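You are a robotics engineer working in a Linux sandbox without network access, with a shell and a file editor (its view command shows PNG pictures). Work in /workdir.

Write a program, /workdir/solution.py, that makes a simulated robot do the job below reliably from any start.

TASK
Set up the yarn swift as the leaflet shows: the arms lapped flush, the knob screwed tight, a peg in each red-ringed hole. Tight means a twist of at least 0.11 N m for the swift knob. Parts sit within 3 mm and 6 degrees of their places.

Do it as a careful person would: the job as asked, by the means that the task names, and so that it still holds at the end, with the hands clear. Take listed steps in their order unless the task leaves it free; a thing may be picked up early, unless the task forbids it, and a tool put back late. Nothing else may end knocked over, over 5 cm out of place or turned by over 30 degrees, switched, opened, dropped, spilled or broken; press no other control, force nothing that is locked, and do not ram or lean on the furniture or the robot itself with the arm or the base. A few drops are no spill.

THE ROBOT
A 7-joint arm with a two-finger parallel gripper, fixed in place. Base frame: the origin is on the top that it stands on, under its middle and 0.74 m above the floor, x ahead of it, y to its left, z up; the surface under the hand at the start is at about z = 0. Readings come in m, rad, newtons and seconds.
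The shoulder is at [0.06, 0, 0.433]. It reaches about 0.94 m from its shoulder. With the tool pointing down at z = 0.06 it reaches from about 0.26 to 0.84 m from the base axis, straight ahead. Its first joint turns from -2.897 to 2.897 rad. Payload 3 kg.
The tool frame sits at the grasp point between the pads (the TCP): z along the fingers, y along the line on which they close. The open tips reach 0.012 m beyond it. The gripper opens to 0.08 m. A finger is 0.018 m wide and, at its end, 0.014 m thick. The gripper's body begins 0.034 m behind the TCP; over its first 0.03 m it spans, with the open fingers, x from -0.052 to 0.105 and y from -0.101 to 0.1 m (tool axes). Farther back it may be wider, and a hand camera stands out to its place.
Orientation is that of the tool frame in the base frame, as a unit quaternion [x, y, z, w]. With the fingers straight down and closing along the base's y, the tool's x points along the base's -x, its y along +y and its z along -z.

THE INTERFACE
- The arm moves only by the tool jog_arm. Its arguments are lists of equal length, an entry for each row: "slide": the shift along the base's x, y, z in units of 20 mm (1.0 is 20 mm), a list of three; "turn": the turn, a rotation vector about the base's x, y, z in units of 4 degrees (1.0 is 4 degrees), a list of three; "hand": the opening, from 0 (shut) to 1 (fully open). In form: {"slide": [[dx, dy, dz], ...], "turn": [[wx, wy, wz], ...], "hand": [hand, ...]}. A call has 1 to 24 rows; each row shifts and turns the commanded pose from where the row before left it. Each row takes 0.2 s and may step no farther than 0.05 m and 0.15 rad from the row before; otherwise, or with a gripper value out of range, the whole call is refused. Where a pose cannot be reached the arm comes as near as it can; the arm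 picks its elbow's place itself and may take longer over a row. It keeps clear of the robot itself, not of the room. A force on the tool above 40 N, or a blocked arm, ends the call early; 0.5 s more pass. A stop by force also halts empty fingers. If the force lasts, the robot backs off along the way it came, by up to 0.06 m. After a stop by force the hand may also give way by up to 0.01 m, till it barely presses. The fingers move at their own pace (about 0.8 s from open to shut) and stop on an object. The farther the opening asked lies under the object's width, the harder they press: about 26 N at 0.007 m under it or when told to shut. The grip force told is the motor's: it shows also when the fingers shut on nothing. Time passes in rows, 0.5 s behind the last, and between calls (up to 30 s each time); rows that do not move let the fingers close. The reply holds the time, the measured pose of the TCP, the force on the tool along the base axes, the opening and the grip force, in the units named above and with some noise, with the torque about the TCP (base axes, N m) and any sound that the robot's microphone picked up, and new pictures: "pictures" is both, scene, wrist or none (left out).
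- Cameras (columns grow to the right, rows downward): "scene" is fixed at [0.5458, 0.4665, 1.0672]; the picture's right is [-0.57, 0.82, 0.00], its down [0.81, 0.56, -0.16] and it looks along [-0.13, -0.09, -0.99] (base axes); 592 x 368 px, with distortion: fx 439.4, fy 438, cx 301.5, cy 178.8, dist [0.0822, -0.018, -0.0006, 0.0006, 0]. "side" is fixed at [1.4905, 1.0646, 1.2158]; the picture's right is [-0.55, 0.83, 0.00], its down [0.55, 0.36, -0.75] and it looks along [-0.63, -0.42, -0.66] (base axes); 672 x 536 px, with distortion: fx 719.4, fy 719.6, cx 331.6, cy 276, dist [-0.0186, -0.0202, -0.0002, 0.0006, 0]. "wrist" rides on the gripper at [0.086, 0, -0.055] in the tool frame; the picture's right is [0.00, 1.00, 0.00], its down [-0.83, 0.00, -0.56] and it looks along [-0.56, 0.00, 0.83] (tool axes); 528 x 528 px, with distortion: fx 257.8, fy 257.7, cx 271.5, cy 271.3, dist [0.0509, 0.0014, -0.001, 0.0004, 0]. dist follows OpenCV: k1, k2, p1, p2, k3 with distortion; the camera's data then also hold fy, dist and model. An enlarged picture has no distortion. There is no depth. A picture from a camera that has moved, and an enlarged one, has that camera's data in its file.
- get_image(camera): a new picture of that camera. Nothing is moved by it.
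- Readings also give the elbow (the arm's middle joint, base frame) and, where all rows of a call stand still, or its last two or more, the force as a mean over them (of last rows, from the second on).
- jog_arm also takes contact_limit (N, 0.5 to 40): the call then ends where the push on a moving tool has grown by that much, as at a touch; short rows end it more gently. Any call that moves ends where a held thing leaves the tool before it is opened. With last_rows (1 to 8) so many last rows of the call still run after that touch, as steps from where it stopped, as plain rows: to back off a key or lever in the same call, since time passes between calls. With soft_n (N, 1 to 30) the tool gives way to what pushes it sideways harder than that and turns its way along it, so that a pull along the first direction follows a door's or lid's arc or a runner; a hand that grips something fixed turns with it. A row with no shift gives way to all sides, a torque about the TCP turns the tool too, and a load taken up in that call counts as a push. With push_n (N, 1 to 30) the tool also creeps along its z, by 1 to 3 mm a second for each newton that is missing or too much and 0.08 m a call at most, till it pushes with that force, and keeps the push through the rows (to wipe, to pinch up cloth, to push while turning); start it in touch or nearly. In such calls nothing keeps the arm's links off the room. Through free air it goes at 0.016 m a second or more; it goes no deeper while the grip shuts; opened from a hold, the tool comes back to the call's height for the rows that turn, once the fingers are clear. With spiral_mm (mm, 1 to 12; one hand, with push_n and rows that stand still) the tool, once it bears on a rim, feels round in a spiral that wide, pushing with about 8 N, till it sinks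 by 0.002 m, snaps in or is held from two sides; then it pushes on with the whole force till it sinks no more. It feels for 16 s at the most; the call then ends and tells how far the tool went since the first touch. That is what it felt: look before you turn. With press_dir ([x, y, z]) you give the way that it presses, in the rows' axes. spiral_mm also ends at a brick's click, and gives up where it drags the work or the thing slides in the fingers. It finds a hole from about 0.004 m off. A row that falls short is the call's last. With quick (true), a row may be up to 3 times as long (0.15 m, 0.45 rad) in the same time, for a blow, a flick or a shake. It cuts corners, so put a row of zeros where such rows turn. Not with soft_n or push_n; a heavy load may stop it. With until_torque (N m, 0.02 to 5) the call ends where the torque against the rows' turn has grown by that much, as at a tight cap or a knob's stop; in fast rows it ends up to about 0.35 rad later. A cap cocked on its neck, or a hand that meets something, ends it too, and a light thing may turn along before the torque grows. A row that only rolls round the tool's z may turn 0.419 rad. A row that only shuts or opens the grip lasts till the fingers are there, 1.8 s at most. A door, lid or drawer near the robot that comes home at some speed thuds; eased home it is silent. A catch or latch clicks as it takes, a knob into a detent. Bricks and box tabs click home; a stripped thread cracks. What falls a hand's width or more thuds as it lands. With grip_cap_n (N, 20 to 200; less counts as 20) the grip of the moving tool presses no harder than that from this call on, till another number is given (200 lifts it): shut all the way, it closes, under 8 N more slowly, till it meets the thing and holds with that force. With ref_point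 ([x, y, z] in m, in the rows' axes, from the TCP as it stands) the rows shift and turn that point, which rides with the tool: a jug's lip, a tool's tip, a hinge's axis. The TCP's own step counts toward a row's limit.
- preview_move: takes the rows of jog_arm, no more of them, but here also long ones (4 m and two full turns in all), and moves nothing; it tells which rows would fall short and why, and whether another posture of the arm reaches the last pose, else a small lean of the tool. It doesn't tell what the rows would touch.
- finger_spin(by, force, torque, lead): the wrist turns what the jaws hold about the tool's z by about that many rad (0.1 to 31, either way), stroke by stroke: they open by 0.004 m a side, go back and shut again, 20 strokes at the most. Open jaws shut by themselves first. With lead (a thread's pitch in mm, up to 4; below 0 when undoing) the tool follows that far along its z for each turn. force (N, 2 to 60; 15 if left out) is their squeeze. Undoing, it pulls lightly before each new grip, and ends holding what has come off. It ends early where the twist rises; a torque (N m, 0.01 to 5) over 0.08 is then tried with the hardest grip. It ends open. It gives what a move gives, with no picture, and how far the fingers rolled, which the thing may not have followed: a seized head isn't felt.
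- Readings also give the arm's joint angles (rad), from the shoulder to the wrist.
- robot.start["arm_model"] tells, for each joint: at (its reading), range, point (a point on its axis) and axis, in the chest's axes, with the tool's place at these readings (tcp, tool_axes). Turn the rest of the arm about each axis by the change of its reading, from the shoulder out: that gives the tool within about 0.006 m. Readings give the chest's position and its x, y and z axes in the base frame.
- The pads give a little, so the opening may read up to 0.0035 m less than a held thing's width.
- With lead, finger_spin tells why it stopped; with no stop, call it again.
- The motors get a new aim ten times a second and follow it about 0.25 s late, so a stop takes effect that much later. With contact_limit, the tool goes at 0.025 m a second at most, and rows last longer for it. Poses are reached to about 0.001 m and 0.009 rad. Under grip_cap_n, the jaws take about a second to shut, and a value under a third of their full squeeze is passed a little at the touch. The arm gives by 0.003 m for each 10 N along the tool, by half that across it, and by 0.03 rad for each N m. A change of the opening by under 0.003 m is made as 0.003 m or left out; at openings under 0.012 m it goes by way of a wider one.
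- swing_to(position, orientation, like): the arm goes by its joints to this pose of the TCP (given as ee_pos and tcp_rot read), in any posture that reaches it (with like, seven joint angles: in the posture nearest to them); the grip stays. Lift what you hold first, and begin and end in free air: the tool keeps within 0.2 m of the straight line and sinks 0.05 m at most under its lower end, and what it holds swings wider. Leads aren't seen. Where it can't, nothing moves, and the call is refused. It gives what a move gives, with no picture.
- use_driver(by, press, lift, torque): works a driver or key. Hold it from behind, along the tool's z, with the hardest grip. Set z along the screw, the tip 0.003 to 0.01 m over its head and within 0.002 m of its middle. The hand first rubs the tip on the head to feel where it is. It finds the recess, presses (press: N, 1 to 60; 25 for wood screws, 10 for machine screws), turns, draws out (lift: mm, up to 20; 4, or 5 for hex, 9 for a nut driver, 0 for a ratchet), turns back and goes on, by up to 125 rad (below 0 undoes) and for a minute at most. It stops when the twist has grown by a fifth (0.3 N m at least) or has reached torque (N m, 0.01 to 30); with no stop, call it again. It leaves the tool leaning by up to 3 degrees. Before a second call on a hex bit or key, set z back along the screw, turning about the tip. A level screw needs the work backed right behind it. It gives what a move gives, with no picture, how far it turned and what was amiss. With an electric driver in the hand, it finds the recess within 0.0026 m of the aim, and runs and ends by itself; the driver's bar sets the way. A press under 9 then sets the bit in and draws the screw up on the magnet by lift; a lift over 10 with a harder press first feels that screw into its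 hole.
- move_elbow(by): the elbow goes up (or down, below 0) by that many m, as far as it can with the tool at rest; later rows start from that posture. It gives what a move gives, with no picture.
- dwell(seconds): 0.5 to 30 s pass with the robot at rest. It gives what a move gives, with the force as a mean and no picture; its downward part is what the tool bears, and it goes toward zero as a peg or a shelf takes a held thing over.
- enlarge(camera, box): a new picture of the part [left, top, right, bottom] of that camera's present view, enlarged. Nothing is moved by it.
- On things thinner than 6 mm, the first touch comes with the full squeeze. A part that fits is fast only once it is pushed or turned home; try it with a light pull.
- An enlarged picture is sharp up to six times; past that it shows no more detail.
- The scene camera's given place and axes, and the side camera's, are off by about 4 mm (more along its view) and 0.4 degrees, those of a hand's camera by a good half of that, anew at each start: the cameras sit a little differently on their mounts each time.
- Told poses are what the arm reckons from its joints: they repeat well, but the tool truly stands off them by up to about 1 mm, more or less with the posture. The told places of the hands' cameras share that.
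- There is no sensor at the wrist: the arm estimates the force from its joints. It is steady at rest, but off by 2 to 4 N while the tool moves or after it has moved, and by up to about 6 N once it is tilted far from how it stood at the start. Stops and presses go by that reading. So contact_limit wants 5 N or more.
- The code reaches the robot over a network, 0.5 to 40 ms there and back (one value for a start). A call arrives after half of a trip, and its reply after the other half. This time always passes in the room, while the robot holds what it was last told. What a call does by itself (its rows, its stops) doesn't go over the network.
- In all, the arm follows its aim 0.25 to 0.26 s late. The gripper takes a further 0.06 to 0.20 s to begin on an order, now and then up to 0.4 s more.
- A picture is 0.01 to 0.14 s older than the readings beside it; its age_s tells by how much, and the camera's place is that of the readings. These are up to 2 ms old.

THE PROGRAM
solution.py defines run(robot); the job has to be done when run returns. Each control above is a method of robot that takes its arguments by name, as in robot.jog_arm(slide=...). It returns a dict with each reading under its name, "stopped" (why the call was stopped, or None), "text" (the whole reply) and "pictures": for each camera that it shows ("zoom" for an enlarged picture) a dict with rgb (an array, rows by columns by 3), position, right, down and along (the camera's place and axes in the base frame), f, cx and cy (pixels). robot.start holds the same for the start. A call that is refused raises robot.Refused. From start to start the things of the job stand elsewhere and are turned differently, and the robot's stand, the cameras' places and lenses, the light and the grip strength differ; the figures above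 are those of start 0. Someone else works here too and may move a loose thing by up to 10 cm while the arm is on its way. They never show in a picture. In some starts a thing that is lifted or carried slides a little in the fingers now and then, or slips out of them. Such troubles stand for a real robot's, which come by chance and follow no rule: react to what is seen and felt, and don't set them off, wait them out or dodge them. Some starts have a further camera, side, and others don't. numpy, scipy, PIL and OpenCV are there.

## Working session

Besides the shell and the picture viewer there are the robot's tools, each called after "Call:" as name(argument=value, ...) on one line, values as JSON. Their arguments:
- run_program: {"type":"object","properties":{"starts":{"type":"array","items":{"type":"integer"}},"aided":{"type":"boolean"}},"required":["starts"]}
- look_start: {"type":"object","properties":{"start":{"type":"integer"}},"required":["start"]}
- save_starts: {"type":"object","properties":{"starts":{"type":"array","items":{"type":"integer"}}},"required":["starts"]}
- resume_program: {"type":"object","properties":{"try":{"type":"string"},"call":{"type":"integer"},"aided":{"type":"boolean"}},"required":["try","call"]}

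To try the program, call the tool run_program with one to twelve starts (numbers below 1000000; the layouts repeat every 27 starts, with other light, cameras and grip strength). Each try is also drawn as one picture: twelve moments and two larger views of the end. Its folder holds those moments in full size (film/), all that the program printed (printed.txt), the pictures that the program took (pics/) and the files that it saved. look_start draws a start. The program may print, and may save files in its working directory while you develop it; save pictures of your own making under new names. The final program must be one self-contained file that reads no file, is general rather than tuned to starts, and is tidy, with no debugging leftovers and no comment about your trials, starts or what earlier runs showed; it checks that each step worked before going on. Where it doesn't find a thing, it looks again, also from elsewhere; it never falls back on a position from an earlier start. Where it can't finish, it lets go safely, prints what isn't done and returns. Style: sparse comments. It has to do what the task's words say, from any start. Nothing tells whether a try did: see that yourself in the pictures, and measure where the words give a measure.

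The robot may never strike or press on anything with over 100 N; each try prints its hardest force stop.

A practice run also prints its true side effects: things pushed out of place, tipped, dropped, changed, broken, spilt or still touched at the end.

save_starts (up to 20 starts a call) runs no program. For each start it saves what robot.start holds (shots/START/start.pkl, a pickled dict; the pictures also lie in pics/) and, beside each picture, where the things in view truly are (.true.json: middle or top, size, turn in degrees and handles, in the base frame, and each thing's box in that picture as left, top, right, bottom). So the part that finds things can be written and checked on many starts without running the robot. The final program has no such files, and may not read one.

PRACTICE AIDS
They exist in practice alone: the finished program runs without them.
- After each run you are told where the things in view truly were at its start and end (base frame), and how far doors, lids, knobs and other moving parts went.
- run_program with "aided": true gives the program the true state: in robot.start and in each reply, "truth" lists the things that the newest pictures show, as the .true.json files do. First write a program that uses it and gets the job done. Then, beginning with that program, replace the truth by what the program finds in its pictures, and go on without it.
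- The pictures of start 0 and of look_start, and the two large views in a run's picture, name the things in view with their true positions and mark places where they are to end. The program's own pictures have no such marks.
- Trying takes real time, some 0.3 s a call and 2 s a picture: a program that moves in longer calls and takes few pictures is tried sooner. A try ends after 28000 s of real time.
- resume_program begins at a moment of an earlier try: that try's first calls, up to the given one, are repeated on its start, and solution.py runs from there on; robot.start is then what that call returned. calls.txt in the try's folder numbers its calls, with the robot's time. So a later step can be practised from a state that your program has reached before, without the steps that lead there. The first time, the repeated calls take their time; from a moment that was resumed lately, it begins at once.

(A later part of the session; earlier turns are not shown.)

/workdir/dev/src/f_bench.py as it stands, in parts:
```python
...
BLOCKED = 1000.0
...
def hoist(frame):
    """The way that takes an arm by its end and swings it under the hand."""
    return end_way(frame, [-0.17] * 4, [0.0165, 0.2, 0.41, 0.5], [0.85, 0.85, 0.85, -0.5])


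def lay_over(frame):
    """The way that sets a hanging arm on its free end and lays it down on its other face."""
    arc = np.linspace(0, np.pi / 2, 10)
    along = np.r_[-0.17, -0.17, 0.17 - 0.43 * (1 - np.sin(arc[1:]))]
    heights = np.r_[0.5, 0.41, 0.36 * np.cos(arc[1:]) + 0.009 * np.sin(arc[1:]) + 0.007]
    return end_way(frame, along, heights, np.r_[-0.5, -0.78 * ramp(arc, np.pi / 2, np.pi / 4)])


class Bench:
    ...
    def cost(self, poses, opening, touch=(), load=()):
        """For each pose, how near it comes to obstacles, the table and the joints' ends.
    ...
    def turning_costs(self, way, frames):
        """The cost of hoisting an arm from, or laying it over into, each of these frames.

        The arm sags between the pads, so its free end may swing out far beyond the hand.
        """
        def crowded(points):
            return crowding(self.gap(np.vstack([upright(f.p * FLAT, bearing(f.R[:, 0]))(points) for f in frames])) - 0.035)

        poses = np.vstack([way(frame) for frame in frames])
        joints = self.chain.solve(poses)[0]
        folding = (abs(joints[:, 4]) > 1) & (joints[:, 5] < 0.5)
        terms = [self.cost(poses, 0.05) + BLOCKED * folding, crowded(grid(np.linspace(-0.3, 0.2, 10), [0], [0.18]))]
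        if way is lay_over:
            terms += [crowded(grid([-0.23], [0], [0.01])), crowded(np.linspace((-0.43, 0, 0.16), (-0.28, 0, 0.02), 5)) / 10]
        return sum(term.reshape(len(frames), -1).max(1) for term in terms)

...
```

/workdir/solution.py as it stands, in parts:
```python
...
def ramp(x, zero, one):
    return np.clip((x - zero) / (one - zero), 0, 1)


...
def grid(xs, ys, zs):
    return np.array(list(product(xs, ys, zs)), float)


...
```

Call:
run_program(starts=[24,10], aided=true)

```text
start 24: the program ran to its end; ended at 288 s after 172 calls; force stops 1, the hardest at 50 N; side effects: none; picture: runs/091_start24/film.png
truly, at the start (base frame, m): swift foot middle [0.279, -0.339, 0.041], turned 37.0 degrees; thrust ring middle [0.652, -0.427, 0.005], turned 91.0 degrees; swift arm middle [0.109, -0.31, 0.009], turned -96.0 degrees; swift arm middle [-0.01, -0.342, 0.009], turned 101.0 degrees; yarn peg middle [0.593, -0.3, 0.057], turned 0.0 degrees; yarn peg middle [0.638, -0.3, 0.057], turned 0.0 degrees; yarn peg middle [0.683, -0.3, 0.057], turned 0.0 degrees; yarn peg middle [0.728, -0.3, 0.057], turned 0.0 degrees; swift knob middle [0.724, -0.441, 0.014], turned -59.0 degrees; leaflet middle [0.384, -0.029, 0.133], turned 0.0 degrees; potted geranium middle [0.51, 0.35, 0.11], turned -90.0 degrees
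truly, at the end (base frame, m): swift foot middle [0.28, -0.341, 0.041], turned 37.0 degrees; thrust ring middle [0.28, -0.34, 0.045], turned 93.0 degrees; swift arm middle [0.109, -0.31, 0.009], turned -96.0 degrees; swift arm middle [0.278, -0.474, 0.018], turned 0.0 degrees; yarn peg middle [0.593, -0.3, 0.057], turned 0.0 degrees; yarn peg middle [0.638, -0.3, 0.057], turned 0.0 degrees; yarn peg middle [0.683, -0.3, 0.057], turned 0.0 degrees; yarn peg middle [0.728, -0.3, 0.057], turned 0.0 degrees; swift knob middle [0.724, -0.441, 0.014], turned -59.0 degrees
Mishap('the arm was stopped: stopped in row 5: the force on the tool passed its limit at 50 N (the readings are from after the stop); the commanded pose is now the measured one')

start 10: the program ran to its end; ended at 993 s after 640 calls; force stops 0; side effects: swift arm0 is still touched; picture: runs/091_start10/film.png
truly, at the start (base frame, m): 
truly, at the end (base frame, m): swift foot middle [0.386, 0.293, 0.041], turned -176.0 degrees; thrust ring middle [0.386, 0.292, 0.045], turned 54.0 degrees; swift arm middle [0.278, 0.067, 0.066], turned 159.0 degrees; swift arm middle [0.385, 0.292, 0.058], turned 114.0 degrees; yarn peg middle [0.35, 0.543, 0.057], turned 90.0 degrees; yarn peg middle [0.35, 0.588, 0.057], turned 90.0 degrees; yarn peg middle [0.35, 0.633, 0.057], turned 90.0 degrees; yarn peg middle [0.35, 0.678, 0.057], turned 90.0 degrees; swift knob middle [0.336, 0.784, 0.014], turned 149.0 degrees
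Trouble('the upper arm is nowhere to be seen')
```

```bash
cd /workdir/dev; for s in 24 10; do echo == $s; sed -n '/take_bearings/,$p' ../runs/091_start$s/log.txt | grep -v "measure_held\|plan \|locate\|inspect" | cut -c1-160 | head -60; done
```

```text
== 24
take_bearings[] #42 ->  scene [-0.8839  8.4185  0.    ] rack [ 659.8 -300.1    0. ] y-0.2 t[0. 0.] q[0.99, 0.06, 0.99, 0.27, 0.05, 0.99, 0.07, 0.08, 0.99]
PUSH to [ 0.3167 -0.2466  0.    ]
> make_room[] #42 t53.0
 > find_swift[] #57 t84.1
  measure_foot[] #61 -> True [ 317.2 -246.3    0. ] y-0.7 t[0. 0.] truth [0.317, -0.247, 0.041] y37.0 t0 q[1.0]
> make_room[] #61 t89.2
 plan_cross[] #61 -> 19.030402643906 75
 plan_cross[] #61 -> 1268.1545215011529 112
 > find_swift[] #78 t148.3
  measure_foot[] #81 -> True [ 279.4 -340.8    0. ] y-0.7 t[0. 0.] truth [0.28, -0.341, 0.041] y37.0 t0 q[0.94]
> mount['ring'] #81 t152.2
 > pick['ring'] #81 t152.2
 > insert[] #98 t181.1
  measure_foot[] #107 -> True [ 279.4 -340.8    0. ] y-0.7 t[0. 0.] truth [0.28, -0.341, 0.041] y37.0 t0 q[0.86]
   #111 t197.1 jog_arm [0.2801, -0.3403, 0.0541] F [0.0, -0.7, 1.4] op 0.0389 stopped in row 14: the force on the tool changed by as much as was asked; the comm
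  > release[] #111 t197.1
 leave[] #116 ->  q[0.9] fit [ 279.8 -340.6   40.5] y112.9 t[-0.3  0.1]
> prepare_cross[] #116 t202.8
 plan_cross[] #123 -> 18.439536906528257 75
> mount['lower arm'] #123 t209.0
 > overturn['lower arm'] #123 t209.0
HANG [ 0.0206 -0.5091  0.5003 -1.3877 -0.4953] lean -10 len 0.17
HANG [ 0.0206 -0.5091  0.5002 -1.3877 -0.4953] lean -10 len 0.17
HANG [ 0.4958 -0.4742  0.4992 -0.     -0.5011] lean -9 len 0.169
   #157 t269.4 jog_arm [0.4944, -0.4756, 0.4171] F [-1.0, -1.2, 1.7] op 0.0 stopped in row 5: the held thing left the tool; the commanded pose is now the measur
Trying again: a part slipped out of the fingers
> find['lower arm'] #160 t273.7
   #164 t279.0 jog_arm [0.5128, -0.4782, 0.3458] F [0.5, -1.0, 4.8] op 0.0486 stopped in row 5: the force on the tool passed its limit at 50 N (the readings are
w(s,*legs,**k)
  File "solution.py", line 679, in follow
    if self.jog(rows[first:first + 24], **options):
       ~~~~~~~~^^^^^^^^^^^^^^^^^^^^^^^^^^^^^^^^^^^
  File "solution.py", line 639, in jog
    return self.note(reply, 'contact_limit' in options)
           ~~~~~~~~~^^^^^^^^^^^^^^^^^^^^^^^^^^^^^^^^^^^
  File "solution.py", line 629, in note
    raise Mishap(f'the arm was stopped: {reply["stopped"]}')
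<run_path>.Mishap: the arm was stopped: stopped in row 5: the force on the tool passed its limit at 50 N (the readings are from after the stop); the commanded p

Not done: the arm was stopped: stopped in row 5: the force on the tool passed its limit at 50 N (the readings are from after the stop); the commanded pose is no
> stand_down[] #166 t279.0
calls 172 t 287.6 cpu 59
== 10
take_bearings[] #41 ->  scene [ 0.3453 -0.1905  0.    ] rack [349.6 609.3   0. ] y90.1 t[0. 0.] q[0.77, 0.77, 0.3, 0.15, 0.2, 0.13, 0.78, 0.26, 0.17]
PUSH to [0.3449 0.3827 0.    ]
> make_room[] #41 t53.3
 > find_swift[] #55 t83.7
  measure_foot[] #58 -> True [345.2 382.8   0. ] y1.7 t[0. 0.] q[0.92]
> make_room[] #58 t87.6
 plan_cross[] #58 -> 35.059626737443345 142
 plan_cross[] #58 -> 1221.5395328040079 45
 > find_swift[] #68 t132.3
  measure_foot[] #71 -> True [384.5 292.1   0. ] y1.7 t[0. 0.] q[0.92]
> mount['ring'] #71 t136.2
 > pick['ring'] #71 t136.2
   #85 t161.9 jog_arm [0.4871, 0.4351, 0.0923] F [1.6, -2.6, 0.6] op 0.0041 stopped in row 7: the held thing left the tool; the commanded pose is now the measur
Trying again: a part slipped out of the fingers
> find['ring'] #88 t166.5
 identify['ring'] #101 -> True [486.7 433.7   0. ] y-4.1 t[0. 0.] up [0. 0. 1.] q0.71
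> find_swift[] #101 t183.1
 measure_foot[] #107 -> True [385.  292.2   0. ] y1.7 t[0. 0.] q[0.98]
> mount['ring'] #107 t190.4
 > pick['ring'] #107 t190.4
 > insert[] #121 t215.9
  measure_foot[] #129 -> True [384.8 291.8   0. ] y1.7 t[0. 0.] q[0.99]
   #133 t230.3 jog_arm [0.3849, 0.2914, 0.0539] F [1.0, -1.1, 0.3] op 0.0386 stopped in row 14: the force on the tool changed by as much as was asked; the comma
  > release[] #133 t230.3
 leave[] #138 ->  q[0.78] fit [385.3 291.7  40.4] y45.1 t[-0.2 -0.4]
> prepare_cross[] #138 t235.8
 plan_cross[] #146 -> 34.94040176620567 142
> mount['lower arm'] #146 t243.1
 > overturn['lower arm'] #146 t243.1
   #163 t280.9 jog_arm [0.531, -0.042, 0.0833] F [-0.7, -1.3, -0.6] op 0.0 stopped in row 6: the held thing left the tool; the commanded pose is now the measure
Trying again: a part slipped out of the fingers
> find['lower arm'] #166 t285.9
 identify['lower arm'] #185 -> True [362.8 -57.8  18. ] y-174.8 t[0. 0.] up [ 0.  0. -1.] truth [0.364, -0.058, 0.009] y-175.0 t180 q0.94
> find_swift[] #185 t308.2
 measure_foot[] #192 -> True [384.7 292.1   0. ] y1.7 t[0. 0.] truth [0.386, 0.293, 0.041] y-176.0 t0 q[0.89]
> mount['lower arm'] #192 t324.6
 > overturn['lower arm'] #192 t324.6
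HANG [ 0.5315 -0.0431  0.4989  0.0859 -0.4999] lean 26 len 0.172
HANG [ 0.5317 -0.0427  0.4994  0.0858 -0.5015] lean 26 len 0.171
HANG [ 0.4702  0.4678  0.4999  1.7432 -0.5051] lean 21 len 0.172
HANG [ 0.4708  0.4673  0.4106  1.7467 -0.7729] lean 36 len 0.172
  > release[] #235 t408.1
 > pick['lower arm'] #245 t419.2
 > insert[] #263 t447.5
  measure_foot[] #275 -> True [384.9 292.1   0. ] y1.7 t[0. 0.] truth [0.386, 0.293, 0.041] y-176.0 t0 q[1.0]
   #278 t462.6 jog_arm [0.4129, 0.271, 0.0639] F [-0.6, -3.1, 1.3] op 0.0299 stopped in row 12: the force on the tool changed by as much as was asked; the comma
  > release[] #278 t462.6
 leave[] #284 ->  q[0.97] fit [384.7 292.2  49.6] y142.5 t[0.5 0.2]
> mount['upper arm'] #284 t468.2
 > overturn['upper arm'] #284 t468.2
HANG [ 0.5197  0.0489  0.5004 -0.2318 -0.4955] lean 33 len 0.174
HANG [ 0.5197  0.0488  0.5004 -0.2324 -0.4967] lean 33 len 0.174
HANG [ 0.2159  0.0828  0.4999  2.7867 -0.5009] lean 17 len 0.175
HANG [ 0.2157  0.0833  0.5006  2.7951 -0.4985] lean 17 len 0.174
HANG [ 0.2192  0.0823  0.4162  2.7886 -0.7752] lean 32 len 0.175
   #321 t517.8 jog_arm [0.2213, 0.0826, 0.4095] F [5.9, -2.4, 8.4] op 0.0299 stopped in row 5: the force on the tool changed by as much as was asked; the comman
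  > release[] #321 t517.8
 > pick['upper arm'] #332 t532.6
  > find['upper arm'] #342 t548.1
   identify['upper arm'] #358 -> False none q0.31
```

```bash
cd /workdir/dev; python3 - <<'E'
p='src/f_bench.py'; s=open(p).read()
s=s.replace("[0.85, 0.85, 0.85, -0.5])","[0.85, 0.85, 0.85, -0.72])").replace("np.r_[-0.5, -0.78 * ramp(arc, np.pi / 2, np.pi / 4)]","np.r_[-0.72, -ramp(arc, np.pi / 2, np.pi / 4)]")
a=s[s.index("        terms = [self.cost(poses, 0.05) + BLOCKED * folding"):s.index("        return sum(term.reshape")]
b='''        terms = [self.cost(poses, 0.05) + BLOCKED * folding, crowded(grid(np.linspace(-0.42, 0.2, 12), [0], [0.18]))]
        if way is lay_over:
            terms += [crowded(grid([-0.28, -0.23], [0], [0.01])), crowded(np.linspace((-0.42, 0, 0.1), (-0.32, 0, 0.03), 3)) / 10]
'''
s=s.replace(a,b); open(p,'w').write(s)
E
python3 build.py; rm -rf src_v9; cp -r src src_v9; cp ../solution.py final_v9.py; diff final_v8.py final_v9.py; python3 -m pyflakes ../solution.py; awk 'length>130' ../solution.py; python3 -c "
import ast; ast.parse(open('/workdir/solution.py').read())"; timeout 100 python3 z2.py 1
```

```text
1893 lines
168,169c168,171
< RACK_PATTERN = Pattern([('blue', 1, grid(RACK_SLOTS, [0], [0.035, 0.055, 0.075, 0.097])),
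<                         ('table', -1, grid(np.linspace(-0.09, 0.09, 7), [-0.01, 0.01], [0.024]))], np.pi, 60)
---
> BESIDE_RACK = grid(np.linspace(-0.08, 0.08, 5), [-0.06, -0.04, 0.04, 0.06], [0])
> RACK_PATTERN = Pattern([('bluish', 1, grid(RACK_SLOTS, [0], [0.045, 0.065, 0.08, 0.097])),
>                         ('table', -1, grid(np.linspace(-0.09, 0.09, 7), [-0.01, 0.01], [0.024])),
>                         ('bluish', -1, BESIDE_RACK), ('table', 0.5, BESIDE_RACK)], np.pi, 60)
805,811c807,809
< def somersault(frame):
<     """The way that takes an arm by its end, swings it under the hand and lays it back turned over."""
<     arc = np.linspace(0, np.pi / 2, 10)
<     along = np.r_[[-0.17] * 4, 0.17 - 0.43 * (1 - np.sin(arc[1:]))]
<     height = np.r_[0.0165, 0.2, 0.41, 0.41, 0.36 * np.cos(arc[1:]) + 0.009 * np.sin(arc[1:]) + 0.007]
<     tilts = np.r_[[0.85] * 3, -1.0 * ramp(arc, np.pi / 2, np.pi / 4)]
<     points = frame.p * FLAT + np.outer(along, frame.R[:, 0] * FLAT) + np.outer(height, UP)
---
> def end_way(frame, along, heights, tilts):
>     """Poses along an arm's line, for a hand that holds it by one end."""
>     points = frame.p * FLAT + np.outer(along, frame.R[:, 0] * FLAT) + np.outer(heights, UP)
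816a815,827
> def hoist(frame):
>     """The way that takes an arm by its end and swings it under the hand."""
>     return end_way(frame, [-0.17] * 4, [0.0165, 0.2, 0.41, 0.5], [0.85, 0.85, 0.85, -0.72])
> 
> 
> def lay_over(frame):
>     """The way that sets a hanging arm on its free end and lays it down on its other face."""
>     arc = np.linspace(0, np.pi / 2, 10)
>     along = np.r_[-0.17, -0.17, 0.17 - 0.43 * (1 - np.sin(arc[1:]))]
>     heights = np.r_[0.5, 0.41, 0.36 * np.cos(arc[1:]) + 0.009 * np.sin(arc[1:]) + 0.007]
>     return end_way(frame, along, heights, np.r_[-0.72, -ramp(arc, np.pi / 2, np.pi / 4)])
> 
> 
828a840,844
>     def without(self, name):
>         bench = self.supposing({})
>         bench.at.pop(name, None)
>         return bench
> 
898a915,930
>     def turning_costs(self, way, frames):
>         """The cost of hoisting an arm from, or laying it over into, each of these frames.
> 
>         The arm sags between the pads, so its free end may swing out far beyond the hand.
>         """
>         def crowded(points):
>             return crowding(self.gap(np.vstack([upright(f.p * FLAT, bearing(f.R[:, 0]))(points) for f in frames])) - 0.035)
> 
>         poses = np.vstack([way(frame) for frame in frames])
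>         joints = self.chain.solve(poses)[0]
>         folding = (abs(joints[:, 4]) > 1) & (joints[:, 5] < 0.5)
>         terms = [self.cost(poses, 0.05) + BLOCKED * folding, crowded(grid(np.linspace(-0.42, 0.2, 12), [0], [0.18]))]
>         if way is lay_over:
>             terms += [crowded(grid([-0.28, -0.23], [0], [0.01])), crowded(np.linspace((-0.42, 0, 0.1), (-0.32, 0, 0.03), 3)) / 10]
>         return sum(term.reshape(len(frames), -1).max(1) for term in terms)
> 
948c980,981
<         self.racked, self.room, self.arms_told_apart = list(PEGS), None, False
---
>         self.racked, self.false_racks = list(PEGS), []
>         self.room, self.home, self.arms_told_apart = None, None, False
984a1018,1019
>         for body in self.false_racks * (name == 'rack'):
>             view.hide(body)
1173,1175c1208,1212
<         for swing in (0.0, 1.0, 2.0):
<             self.hover(self.at['rack'].p, 0.21, swing)
<             if self.locate_rack(self.at['rack'].p, 0.11):
---
>         """Measure the rack from near by; what fails that from three sides only looks like it."""
>         for swing in (0.0, 1.0, 2.0) * 4:
>             rack = self.at['rack']
>             self.hover(rack.p, 0.21, swing)
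>             if self.locate_rack(rack.p, 0.11):
1176a1214,1215
>             if swing == 2:
>                 self.false_racks.append(rack(block((-0.12, 0.12), (-0.04, 0.04), (0, 0.1))))
1194a1234
>         self.home = rough['foot'].p + offset
1535a1576,1599
>     def free_places(self, bench, name, axes):
>         """Spots and yaws at which a part, first turned to these axes, can lie clear of the others."""
>         kind, spots = KINDS[name], self.spots()
>         places = list(product(spots[bench.gap(spots) > 0.04], AROUND[::1 if name in ARMS else 3]))
>         np.random.default_rng(0).shuffle(places)
>         lying = [kind.lay(spot, turn(UP * yaw) @ axes) for spot, yaw in places]
>         inside = [self.room.find_simplex(frame(kind.box * [0.9, 0, 1])[:, :2]).min() >= 0 for frame in lying]
>         places = [place for place, good in zip(places, inside & (bench.clearances(name, lying) > 0.015)) if good][:800]
>         if not places:
>             raise Trouble(f'there is no room to put the {name} down')
>         return places
> 
>     def best_place(self, name, costs, poses, sequel):
>         """The number of the best of some well-spread cheap places, counting the cost of what follows."""
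>         best = (BLOCKED, None)
>         for _ in range(10):
>             k = np.argmin(costs)
>             if costs[k] + 20 < best[0]:
>                 best = min(best, (costs[k] + sequel(k), k), key=lambda plan: plan[0])
>             costs[length((poses - poses[k]) * [1, 1, 0, 0.05 * (name != 'knob'), 0]) < 0.06] = np.inf
>         if best[1] is None:
>             raise Trouble(f'there is no room to put the {name} down')
>         return best[1]
> 
1537a1602,1604
>         def frames(tilt):
>             return [kind.lay(spot, tool_axes([0, 0, 0, yaw, tilt]) @ self.held.R) for spot, yaw in places]
> 
1544,1555c1611
<         spots = self.spots()
<         places = list(product(spots[bench.gap(spots) > 0.04], AROUND[::1 if name in ARMS else 3]))
<         np.random.default_rng(0).shuffle(places)
< 
<         def frames(tilt):
<             return [kind.lay(spot, tool_axes([0, 0, 0, yaw, tilt]) @ self.held.R) for spot, yaw in places]
< 
<         lying = frames(wanted[rest])
<         inside = [self.room.find_simplex(frame(kind.box * [0.9, 0, 1])[:, :2]).min() >= 0 for frame in lying]
<         places = [place for place, good in zip(places, inside & (bench.clearances(name, lying) > 0.015)) if good][:800]
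<         if not places:
<             raise Trouble(f'there is no room to put the {name} down')
---
>         places = self.free_places(bench, name, tool_axes([0, 0, 0, 0, wanted[rest]]) @ self.held.R)
1561,1571c1617,1619
<             costs += np.minimum(*(self.somersault_costs(lying, end) for end in ENDS))
<         best = (BLOCKED, None)
<         for _ in range(10):
<             k = np.argmin(costs)
<             if costs[k] + 20 < best[0]:
<                 best = min(best, (costs[k] + (0 if overturned else self.plan(bench.supposing({name: lying[k]}), name)[0]), k),
<                            key=lambda plan: plan[0])
<             costs[length((poses - poses[k]) * [1, 1, 0, 0.05 * (name != 'knob'), 0]) < 0.06] = np.inf
<         choice = best[1]
<         if choice is None:
<             raise Trouble(f'there is no room to put the {name} down')
---
>             costs += np.minimum(*(bench.turning_costs(hoist, [frame @ end for frame in lying]) for end in ENDS))
>         choice = self.best_place(name, costs, poses,
>                                  lambda k: 0 if overturned else self.plan(bench.supposing({name: lying[k]}), name)[0])
1577,1578d1624
<         if overturned:
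<             self.overturn(name)
1580,1584c1626,1643
<     def somersault_costs(self, frames, end):
<         ways = np.array([somersault(frame @ end) for frame in frames])
<         swing = np.vstack([(frame @ end)(grid(np.linspace(-0.42, 0.2, 12), [0], [0])) * FLAT + UP * 0.18 for frame in frames])
<         return (self.bench.cost(ways.reshape(-1, 5), 0.05, ARMS).reshape(len(frames), -1).max(1)
<                 + crowding(self.bench.gap(swing) - 0.04).reshape(len(frames), -1).max(1))
---
>     def plan_overturn(self, name):
>         """The way that hoists an arm and the frame to lay it over into; None if it must be moved first."""
>         def sequel(k):
>             with suppress(Trouble):
>                 bench.route(way[-1], tops[k], KINDS[name].width, load, [])
>                 return self.plan(bench.supposing({name: beds[k]}), name)[0]
>             return BLOCKED
> 
>         bench, ends = self.bench.without(name), [self.at[name] @ end for end in ENDS]
>         costs = bench.turning_costs(hoist, ends)
>         if costs.min() >= BLOCKED:
>             return None
>         way = hoist(ends[np.argmin(costs)])
>         load = [(gripped(KINDS[name], way[0], self.at[name]), KINDS[name].box)]
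>         beds = [upright(spot, yaw) for spot, yaw in self.free_places(bench, name, np.eye(3))]
>         tops = np.array([lay_over(bed)[0] for bed in beds])
>         costs = bench.turning_costs(lay_over, beds) + 5 * length((tops - way[-1]) * [1, 1, 1, 0.2, 0])
>         return way, beds[self.best_place(name, costs, tops, sequel)]
1587c1646
<         """Turn an arm that lies with its notch the wrong way end over end."""
---
>         """Turn an arm that lies with its notch the wrong way end over end, if it can be hoisted where it is."""
1589,1591c1648,1649
<         frame = self.at[name]
<         cost, end = min(((self.somersault_costs([frame], end)[0], end) for end in ENDS), key=lambda plan: plan[0])
<         if frame.R[2, 2] > -0.9 or cost >= BLOCKED:
---
>         plan = self.at[name].R[2, 2] < -0.9 and self.plan_overturn(name)
>         if not plan:
1593c1651
<         way = somersault(frame @ end)
---
>         way, bed = plan
1598,1601c1656,1663
<             self.hand.follow(way[1:3], way[3:4], step=0.02)
<             self.hand.feel(way[4:], 20)
<             self.release(frame @ OVERTURNED)
<             self.inspect(name)
---
>             self.hand.follow(way[1:3], way[3:], step=0.02)
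>             way = lay_over(bed)
>             self.travel(way[0])
>             self.hand.follow(way[1:2], step=0.02)
>             with suppress(Mishap):
>                 self.hand.feel(way[2:], 20)
>             self.release(bed)
>         self.inspect(name)
1610c1672
<         """Choose the cross's turn that leaves most room for all later steps."""
---
>         """Choose the cross's turn that leaves most room for all later steps. Returns their cost."""
1626c1688,1717
<         self.angle = min(plans)[1]
---
>         cost, self.angle = min(plans)
>         return cost
> 
>     def make_room(self):
>         """Where the foot has been pushed into a tight spot, take it back by its spindle."""
>         hub = self.at['foot'].p
>         way = np.linspace(hub, self.home, 5)[2:] + UP * 0.015
>         if not 0.02 < length(self.home - hub) < 0.15 or self.bench.without('foot').gap(way).min() < 0.07:
>             return True
>         self.move_swift(self.home)
>         roomy = self.plan_cross()
>         self.move_swift(hub)
>         starts = fan(hub + UP * 0.075, AROUND[::2], [0.0])
>         goals = starts + np.r_[self.home - hub, 0, 0]
>         costs = sum(self.bench.approach_costs(poses, 0.04, self.built) for poses in (starts, goals))
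>         if costs.min() >= BLOCKED or self.plan_cross() < roomy + 40:
>             return True
>         start, goal = starts[np.argmin(costs)], goals[np.argmin(costs)]
>         self.hand.asked = 0.04
>         self.travel(shaft(start)[-1])
>         if not self.hand.feel(shaft(start)[::-1], 10):
>             self.hand.grip(0.0)
>             if self.hand.opening > 0.008:
>                 with suppress(Mishap):
>                     self.hand.feel([raised(start, 0.006), raised(goal, 0.006), goal], 15)
>                 self.move_swift(hub + (self.hand.pose - start)[:3] * FLAT)
>             self.hand.grip(0.04)
>         self.hand.rise()
>         self.find_swift()
>         return length(self.at['foot'].p - hub) > 0.02
1686a1778,1779
>             if name in ARMS and self.at[name].R[2, 2] < -0.9:
>                 self.overturn(name)
1768a1862
>         self.persist(self.make_room)
0 upper arm ['move+ok 12s', 'ok 6s']
1 upper arm ['ok 6s', 'ok 6s']
2 upper arm ['move+ok 11s', 'drag 0s']
3 upper arm ['ok 7s', 'ok 6s']
4 upper arm ['drag 0s', 'move+ok 12s']
5 upper arm ['move+ok 12s', 'drag 0s']
6 upper arm ['ok 6s', 'move+ok 13s']
python3.13: No module named pyflakes
```

```bash
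cd /workdir; wc -l solution.py; cmp solution.py dev/final_v9.py && echo same; grep -n "open(\|imwrite\|truth" solution.py | head
```

```text
1893 solution.py
same
```

Call:
run_program(starts=[318,319,320,321,322,323,324,325,326,327,328,329])

```text
start 318: the program ran to its end; ended at 657 s after 351 calls; force stops 0; side effects: none; picture: runs/092_start318/film.png
truly, at the start (base frame, m): swift foot middle [0.469, -0.064, 0.041], turned -78.0 degrees; thrust ring middle [0.385, 0.188, 0.005], turned 23.0 degrees; swift arm middle [0.654, -0.19, 0.009], turned 33.0 degrees; swift arm middle [0.747, -0.37, 0.009], turned -141.0 degrees; yarn peg middle [0.359, 0.065, 0.057], turned 135.0 degrees; yarn peg middle [0.327, 0.097, 0.057], turned 135.0 degrees; yarn peg middle [0.295, 0.129, 0.057], turned 135.0 degrees; yarn peg middle [0.263, 0.161, 0.057], turned 135.0 degrees; swift knob middle [0.273, -0.031, 0.014], turned -99.0 degrees; leaflet middle [0.357, -0.354, 0.133], turned 128.0 degrees
truly, at the end (base frame, m): swift foot middle [0.469, -0.064, 0.041], turned -78.0 degrees; thrust ring middle [0.469, -0.064, 0.045], turned -16.0 degrees; swift arm middle [0.469, -0.064, 0.058], turned 8.0 degrees; swift arm middle [0.469, -0.064, 0.058], turned -82.0 degrees; yarn peg middle [0.33, -0.083, 0.1], turned -167.0 degrees; yarn peg middle [0.608, -0.045, 0.1], turned -177.0 degrees; yarn peg middle [0.488, -0.202, 0.1], turned 83.0 degrees; yarn peg middle [0.45, 0.075, 0.1], turned 53.0 degrees; swift knob middle [0.469, -0.064, 0.082], turned -91.0 degrees

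start 319: the program ran to its end; ended at 759 s after 403 calls; force stops 0; side effects: none; picture: runs/092_start319/film.png
truly, at the start (base frame, m): swift foot middle [0.333, 0.249, 0.041], turned 135.0 degrees; thrust ring middle [0.502, 0.28, 0.005], turned 70.0 degrees; swift arm middle [0.652, 0.311, 0.009], turned -112.0 degrees; swift arm middle [0.787, 0.279, 0.009], turned -89.0 degrees; yarn peg middle [0.207, 0.3, 0.057], turned -180.0 degrees; yarn peg middle [0.162, 0.3, 0.057], turned -180.0 degrees; yarn peg middle [0.117, 0.3, 0.057], turned -180.0 degrees; yarn peg middle [0.072, 0.3, 0.057], turned -180.0 degrees; swift knob middle [0.383, 0.4, 0.014], turned -58.0 degrees; leaflet middle [0.44, -0.019, 0.133], turned -180.0 degrees
truly, at the end (base frame, m): swift foot middle [0.332, 0.249, 0.041], turned 133.0 degrees; thrust ring middle [0.332, 0.249, 0.045], turned 67.0 degrees; swift arm middle [0.332, 0.248, 0.058], turned -137.0 degrees; swift arm middle [0.332, 0.248, 0.058], turned -47.0 degrees; yarn peg middle [0.229, 0.152, 0.1], turned -149.0 degrees; yarn peg middle [0.434, 0.344, 0.1], turned -167.0 degrees; yarn peg middle [0.428, 0.146, 0.1], turned 91.0 degrees; yarn peg middle [0.235, 0.35, 0.1], turned -119.0 degrees; swift knob middle [0.332, 0.249, 0.082], turned -66.0 degrees

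start 320: the program ran to its end; ended at 16 s after 16 calls; force stops 0; side effects: none; picture: runs/092_start320/film.png
truly, at the start (base frame, m): swift foot middle [0.234, 0.457, 0.041], turned 90.0 degrees; thrust ring middle [0.382, 0.328, 0.005], turned -92.0 degrees; swift arm middle [0.3, 0.184, 0.009], turned -162.0 degrees; swift arm middle [0.334, -0.02, 0.009], turned 174.0 degrees; yarn peg middle [0.3, 0.593, 0.057], turned 90.0 degrees; yarn peg middle [0.3, 0.638, 0.057], turned 90.0 degrees; yarn peg middle [0.3, 0.683, 0.057], turned 90.0 degrees; yarn peg middle [0.3, 0.728, 0.057], turned 90.0 degrees; swift knob middle [0.488, 0.718, 0.014], turned -78.0 degrees; leaflet middle [-0.033, 0.434, 0.133], turned 91.0 degrees; potted geranium middle [-0.35, 0.51, 0.11], turned 0.0 degrees
truly, at the end (base frame, m): swift foot middle [0.234, 0.457, 0.041], turned 90.0 degrees; thrust ring middle [0.382, 0.328, 0.005], turned -92.0 degrees; swift arm middle [0.3, 0.184, 0.009], turned -162.0 degrees; swift arm middle [0.334, -0.02, 0.009], turned 174.0 degrees; yarn peg middle [0.3, 0.593, 0.057], turned 90.0 degrees; yarn peg middle [0.3, 0.638, 0.057], turned 90.0 degrees; yarn peg middle [0.3, 0.683, 0.057], turned 90.0 degrees; yarn peg middle [0.3, 0.728, 0.057], turned 90.0 degrees; swift knob middle [0.488, 0.718, 0.014], turned -78.0 degrees; leaflet middle [-0.033, 0.434, 0.133], turned 91.0 degrees
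Not done: a pose is out of reach. Not fitted: ring, lower arm, upper arm, knob, peg 1, peg 2, peg 3, peg 4.

start 321: the program ran to its end; ended at 803 s after 439 calls; force stops 0; side effects: none; picture: runs/092_start321/film.png
truly, at the start (base frame, m): swift foot middle [0.279, -0.339, 0.041], turned 37.0 degrees; thrust ring middle [0.652, -0.427, 0.005], turned 91.0 degrees; swift arm middle [0.109, -0.31, 0.009], turned -96.0 degrees; swift arm middle [-0.01, -0.342, 0.009], turned 101.0 degrees; yarn peg middle [0.592, -0.3, 0.057], turned 0.0 degrees; yarn peg middle [0.637, -0.3, 0.057], turned 0.0 degrees; yarn peg middle [0.682, -0.3, 0.057], turned 0.0 degrees; yarn peg middle [0.727, -0.3, 0.057], turned 0.0 degrees; swift knob middle [0.724, -0.441, 0.014], turned -59.0 degrees; leaflet middle [0.384, -0.029, 0.133], turned 0.0 degrees
truly, at the end (base frame, m): swift foot middle [0.276, -0.326, 0.041], turned 36.0 degrees; thrust ring middle [0.276, -0.327, 0.045], turned 91.0 degrees; swift arm middle [0.275, -0.327, 0.058], turned -105.0 degrees; swift arm middle [0.276, -0.327, 0.058], turned 165.0 degrees; yarn peg middle [0.239, -0.462, 0.1], turned 74.0 degrees; yarn peg middle [0.311, -0.191, 0.1], turned 75.0 degrees; yarn peg middle [0.411, -0.363, 0.1], turned -16.0 degrees; yarn peg middle [0.14, -0.29, 0.1], turned 3.0 degrees; swift knob middle [0.276, -0.326, 0.082], turned -82.0 degrees; leaflet middle [0.384, -0.029, 0.133], turned 0.0 degrees

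start 322: the program ran to its end; ended at 706 s after 372 calls; force stops 0; side effects: none; picture: runs/092_start322/film.png
truly, at the start (base frame, m): swift foot middle [0.414, -0.136, 0.041], turned 90.0 degrees; thrust ring middle [0.604, -0.005, 0.005], turned -81.0 degrees; swift arm middle [0.653, -0.276, 0.009], turned -113.0 degrees; swift arm middle [0.769, -0.375, 0.009], turned -127.0 degrees; yarn peg middle [0.324, 0.03, 0.057], turned 135.0 degrees; yarn peg middle [0.292, 0.062, 0.057], turned 135.0 degrees; yarn peg middle [0.26, 0.094, 0.057], turned 135.0 degrees; yarn peg middle [0.228, 0.125, 0.057], turned 135.0 degrees; swift knob middle [0.307, 0.257, 0.014], turned 62.0 degrees; leaflet middle [0.322, -0.443, 0.133], turned 131.0 degrees
truly, at the end (base frame, m): swift foot middle [0.414, -0.136, 0.041], turned 89.0 degrees; thrust ring middle [0.415, -0.136, 0.045], turned -91.0 degrees; swift arm middle [0.414, -0.136, 0.058], turned 180.0 degrees; swift arm middle [0.414, -0.136, 0.058], turned -91.0 degrees; yarn peg middle [0.274, -0.135, 0.1], turned 175.0 degrees; yarn peg middle [0.554, -0.138, 0.1], turned 174.0 degrees; yarn peg middle [0.412, -0.276, 0.1], turned 83.0 degrees; yarn peg middle [0.416, 0.004, 0.1], turned -156.0 degrees; swift knob middle [0.414, -0.136, 0.082], turned 60.0 degrees

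start 323: the program ran to its end; ended at 658 s after 343 calls; force stops 0; side effects: none; picture: runs/092_start323/film.png
truly, at the start (base frame, m): swift foot middle [0.44, 0.355, 0.041], turned -153.0 degrees; thrust ring middle [0.573, 0.451, 0.005], turned 5.0 degrees; swift arm middle [0.377, 0.151, 0.009], turned 2.0 degrees; swift arm middle [0.32, 0.012, 0.009], turned 169.0 degrees; yarn peg middle [0.35, 0.543, 0.057], turned 90.0 degrees; yarn peg middle [0.35, 0.588, 0.057], turned 90.0 degrees; yarn peg middle [0.35, 0.633, 0.057], turned 90.0 degrees; yarn peg middle [0.35, 0.678, 0.057], turned 90.0 degrees; swift knob middle [0.471, 0.535, 0.014], turned 166.0 degrees; leaflet middle [0.137, 0.441, 0.133], turned 105.0 degrees
truly, at the end (base frame, m): swift foot middle [0.439, 0.355, 0.041], turned -154.0 degrees; thrust ring middle [0.44, 0.355, 0.045], turned 3.0 degrees; swift arm middle [0.44, 0.354, 0.058], turned -38.0 degrees; swift arm middle [0.44, 0.355, 0.058], turned -128.0 degrees; yarn peg middle [0.55, 0.268, 0.1], turned 142.0 degrees; yarn peg middle [0.329, 0.441, 0.1], turned 142.0 degrees; yarn peg middle [0.353, 0.244, 0.1], turned 93.0 degrees; yarn peg middle [0.526, 0.465, 0.1], turned 51.0 degrees; swift knob middle [0.439, 0.355, 0.082], turned 179.0 degrees; leaflet middle [0.137, 0.441, 0.133], turned 105.0 degrees

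start 324: the program ran to its end; ended at 747 s after 412 calls; force stops 0; side effects: none; picture: runs/092_start324/film.png
truly, at the start (base frame, m): swift foot middle [0.271, 0.42, 0.041], turned -177.0 degrees; thrust ring middle [0.298, 0.211, 0.005], turned 130.0 degrees; swift arm middle [0.558, 0.277, 0.009], turned 110.0 degrees; swift arm middle [0.714, 0.339, 0.009], turned -76.0 degrees; yarn peg middle [0.207, 0.3, 0.057], turned -180.0 degrees; yarn peg middle [0.162, 0.3, 0.057], turned -180.0 degrees; yarn peg middle [0.117, 0.3, 0.057], turned -180.0 degrees; yarn peg middle [0.072, 0.3, 0.057], turned -180.0 degrees; swift knob middle [0.075, 0.481, 0.014], turned 54.0 degrees; leaflet middle [0.459, -0.046, 0.133], turned -179.0 degrees
truly, at the end (base frame, m): swift foot middle [0.271, 0.42, 0.041], turned -177.0 degrees; thrust ring middle [0.272, 0.42, 0.045], turned 89.0 degrees; swift arm middle [0.271, 0.42, 0.058], turned 14.0 degrees; swift arm middle [0.271, 0.42, 0.058], turned -76.0 degrees; yarn peg middle [0.136, 0.385, 0.1], turned -179.0 degrees; yarn peg middle [0.407, 0.455, 0.1], turned -134.0 degrees; yarn peg middle [0.307, 0.284, 0.1], turned 64.0 degrees; yarn peg middle [0.236, 0.555, 0.1], turned -167.0 degrees; swift knob middle [0.271, 0.42, 0.082], turned 30.0 degrees
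Trying again: a part slipped out of the fingers

start 325: the program ran to its end; ended at 693 s after 381 calls; force stops 0; side effects: none; picture: runs/092_start325/film.png
truly, at the start (base frame, m): swift foot middle [0.563, 0.069, 0.041], turned -87.0 degrees; thrust ring middle [0.653, 0.329, 0.005], turned 136.0 degrees; swift arm middle [0.346, -0.088, 0.009], turned 123.0 degrees; swift arm middle [0.265, -0.192, 0.009], turned 147.0 degrees; yarn peg middle [0.631, 0.207, 0.057], turned 45.0 degrees; yarn peg middle [0.663, 0.239, 0.057], turned 45.0 degrees; yarn peg middle [0.695, 0.27, 0.057], turned 45.0 degrees; yarn peg middle [0.727, 0.302, 0.057], turned 45.0 degrees; swift knob middle [0.717, 0.17, 0.014], turned 177.0 degrees; leaflet middle [0.294, 0.321, 0.133], turned 46.0 degrees
truly, at the end (base frame, m): swift foot middle [0.562, 0.069, 0.041], turned -87.0 degrees; thrust ring middle [0.562, 0.069, 0.045], turned 146.0 degrees; swift arm middle [0.562, 0.069, 0.058], turned 173.0 degrees; swift arm middle [0.562, 0.069, 0.058], turned 83.0 degrees; yarn peg middle [0.545, -0.07, 0.1], turned -13.0 degrees; yarn peg middle [0.579, 0.208, 0.1], turned 89.0 degrees; yarn peg middle [0.423, 0.086, 0.1], turned -1.0 degrees; yarn peg middle [0.701, 0.052, 0.1], turned -2.0 degrees; swift knob middle [0.562, 0.069, 0.082], turned 179.0 degrees
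Trying again: a part slipped out of the fingers

start 326: the program ran to its end; ended at 721 s after 374 calls; force stops 0; side effects: none; picture: runs/092_start326/film.png
truly, at the start (base frame, m): swift foot middle [0.645, 0.045, 0.041], turned 77.0 degrees; thrust ring middle [0.469, -0.149, 0.005], turned 157.0 degrees; swift arm middle [0.691, -0.206, 0.009], turned 28.0 degrees; swift arm middle [0.778, -0.385, 0.009], turned -114.0 degrees; yarn peg middle [0.43, 0.065, 0.057], turned 135.0 degrees; yarn peg middle [0.398, 0.097, 0.057], turned 135.0 degrees; yarn peg middle [0.366, 0.129, 0.057], turned 135.0 degrees; yarn peg middle [0.334, 0.161, 0.057], turned 135.0 degrees; swift knob middle [0.492, -0.037, 0.014], turned -125.0 degrees; lantern cane middle [0.308, 0.407, 0.047], turned 135.0 degrees; lantern cane middle [0.281, 0.38, 0.047], turned 135.0 degrees; lantern cane middle [0.254, 0.353, 0.047], turned 135.0 degrees; lantern cane middle [0.227, 0.326, 0.047], turned 135.0 degrees; lantern cane middle [0.2, 0.299, 0.047], turned 135.0 degrees; lantern cane middle [0.173, 0.272, 0.047], turned 135.0 degrees; lantern ring middle [0.191, 0.474, 0.007], turned 135.0 degrees
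truly, at the end (base frame, m): swift foot middle [0.645, 0.045, 0.041], turned 76.0 degrees; thrust ring middle [0.645, 0.045, 0.045], turned 166.0 degrees; swift arm middle [0.645, 0.044, 0.058], turned 60.0 degrees; swift arm middle [0.645, 0.044, 0.058], turned -30.0 degrees; yarn peg middle [0.575, -0.077, 0.1], turned 67.0 degrees; yarn peg middle [0.715, 0.166, 0.1], turned 65.0 degrees; yarn peg middle [0.766, -0.025, 0.1], turned 157.0 degrees; yarn peg middle [0.523, 0.114, 0.1], turned 135.0 degrees; swift knob middle [0.645, 0.045, 0.082], turned -136.0 degrees

start 327: the program ran to its end; ended at 670 s after 354 calls; force stops 0; side effects: none; picture: runs/092_start327/film.png
truly, at the start (base frame, m): swift foot middle [0.484, 0.024, 0.041], turned 153.0 degrees; thrust ring middle [0.696, 0.033, 0.005], turned -50.0 degrees; swift arm middle [0.36, -0.183, 0.009], turned -31.0 degrees; swift arm middle [0.225, -0.25, 0.009], turned 140.0 degrees; yarn peg middle [0.631, 0.136, 0.057], turned 45.0 degrees; yarn peg middle [0.663, 0.168, 0.057], turned 45.0 degrees; yarn peg middle [0.695, 0.2, 0.057], turned 45.0 degrees; yarn peg middle [0.726, 0.232, 0.057], turned 45.0 degrees; swift knob middle [0.689, -0.063, 0.014], turned 159.0 degrees; leaflet middle [0.323, 0.266, 0.133], turned 56.0 degrees
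truly, at the end (base frame, m): swift foot middle [0.484, 0.024, 0.041], turned 153.0 degrees; thrust ring middle [0.485, 0.024, 0.045], turned -47.0 degrees; swift arm middle [0.484, 0.023, 0.058], turned 7.0 degrees; swift arm middle [0.484, 0.023, 0.058], turned 97.0 degrees; yarn peg middle [0.345, 0.005, 0.1], turned -166.0 degrees; yarn peg middle [0.623, 0.041, 0.1], turned -6.0 degrees; yarn peg middle [0.466, 0.162, 0.1], turned 42.0 degrees; yarn peg middle [0.502, -0.116, 0.1], turned 106.0 degrees; swift knob middle [0.484, 0.024, 0.082], turned -178.0 degrees; leaflet middle [0.323, 0.266, 0.133], turned 56.0 degrees

start 328: the program ran to its end; ended at 882 s after 470 calls; force stops 0; side effects: none; picture: runs/092_start328/film.png
truly, at the start (base frame, m): swift foot middle [0.359, 0.358, 0.041], turned -89.0 degrees; thrust ring middle [0.347, 0.195, 0.005], turned -3.0 degrees; swift arm middle [0.63, 0.322, 0.009], turned 63.0 degrees; swift arm middle [0.818, 0.332, 0.009], turned -83.0 degrees; yarn peg middle [0.207, 0.3, 0.057], turned 180.0 degrees; yarn peg middle [0.162, 0.3, 0.057], turned 180.0 degrees; yarn peg middle [0.117, 0.3, 0.057], turned 180.0 degrees; yarn peg middle [0.072, 0.3, 0.057], turned 180.0 degrees; swift knob middle [0.406, 0.501, 0.014], turned -88.0 degrees
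truly, at the end (base frame, m): swift foot middle [0.423, 0.291, 0.041], turned -86.0 degrees; thrust ring middle [0.423, 0.291, 0.045], turned 13.0 degrees; swift arm middle [0.422, 0.29, 0.058], turned 44.0 degrees; swift arm middle [0.422, 0.29, 0.058], turned -46.0 degrees; yarn peg middle [0.322, 0.192, 0.1], turned -149.0 degrees; yarn peg middle [0.522, 0.388, 0.1], turned -165.0 degrees; yarn peg middle [0.52, 0.189, 0.1], turned 91.0 degrees; yarn peg middle [0.325, 0.391, 0.1], turned -117.0 degrees; swift knob middle [0.423, 0.291, 0.082], turned -89.0 degrees

start 329: the program ran to its end; ended at 746 s after 407 calls; force stops 0; side effects: none; picture: runs/092_start329/film.png
truly, at the start (base frame, m): 
truly, at the end (base frame, m): swift foot middle [0.456, 0.257, 0.041], turned -51.0 degrees; thrust ring middle [0.455, 0.257, 0.045], turned 174.0 degrees; swift arm middle [0.456, 0.256, 0.058], turned -136.0 degrees; swift arm middle [0.456, 0.256, 0.058], turned -46.0 degrees; yarn peg middle [0.355, 0.158, 0.1], turned -134.0 degrees; yarn peg middle [0.556, 0.354, 0.1], turned -166.0 degrees; yarn peg middle [0.554, 0.156, 0.1], turned -91.0 degrees; yarn peg middle [0.358, 0.357, 0.1], turned -154.0 degrees; swift knob middle [0.456, 0.257, 0.082], turned 149.0 degrees; leaflet middle [0.442, 0.025, 0.133], turned 176.0 degrees
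Trying again: a part slipped out of the fingers
```

```bash
cd /workdir/runs/092_start320; cat printed.txt; cat calls.txt | cut -c1-400; ls pics film
```

```text
Not done: a pose is out of reach. Not fitted: ring, lower arm, upper arm, knob, peg 1, peg 2, peg 3, peg 4.
1 1.8 s jog_arm
2 1.8 s get_image
3 6.8 s jog_arm
4 8.9 s jog_arm
5 9.6 s jog_arm
6 10.3 s jog_arm
7 11.0 s jog_arm
8 11.7 s jog_arm
9 12.4 s jog_arm
10 13.1 s jog_arm
11 14.2 s jog_arm
12 15.3 s jog_arm
13 16.2 s jog_arm
film:
00_0s.png
01_0s.png
02_2s.png
03_2s.png
04_2s.png
05_7s.png
06_7s.png
07_12s.png
08_12s.png
09_12s.png
10_16s.png
11_16s.png

pics:
000_scene.json
000_scene.png
000_side.json
000_side.png
000_wrist.json
000_wrist.png
002_scene.json
002_scene.png
```

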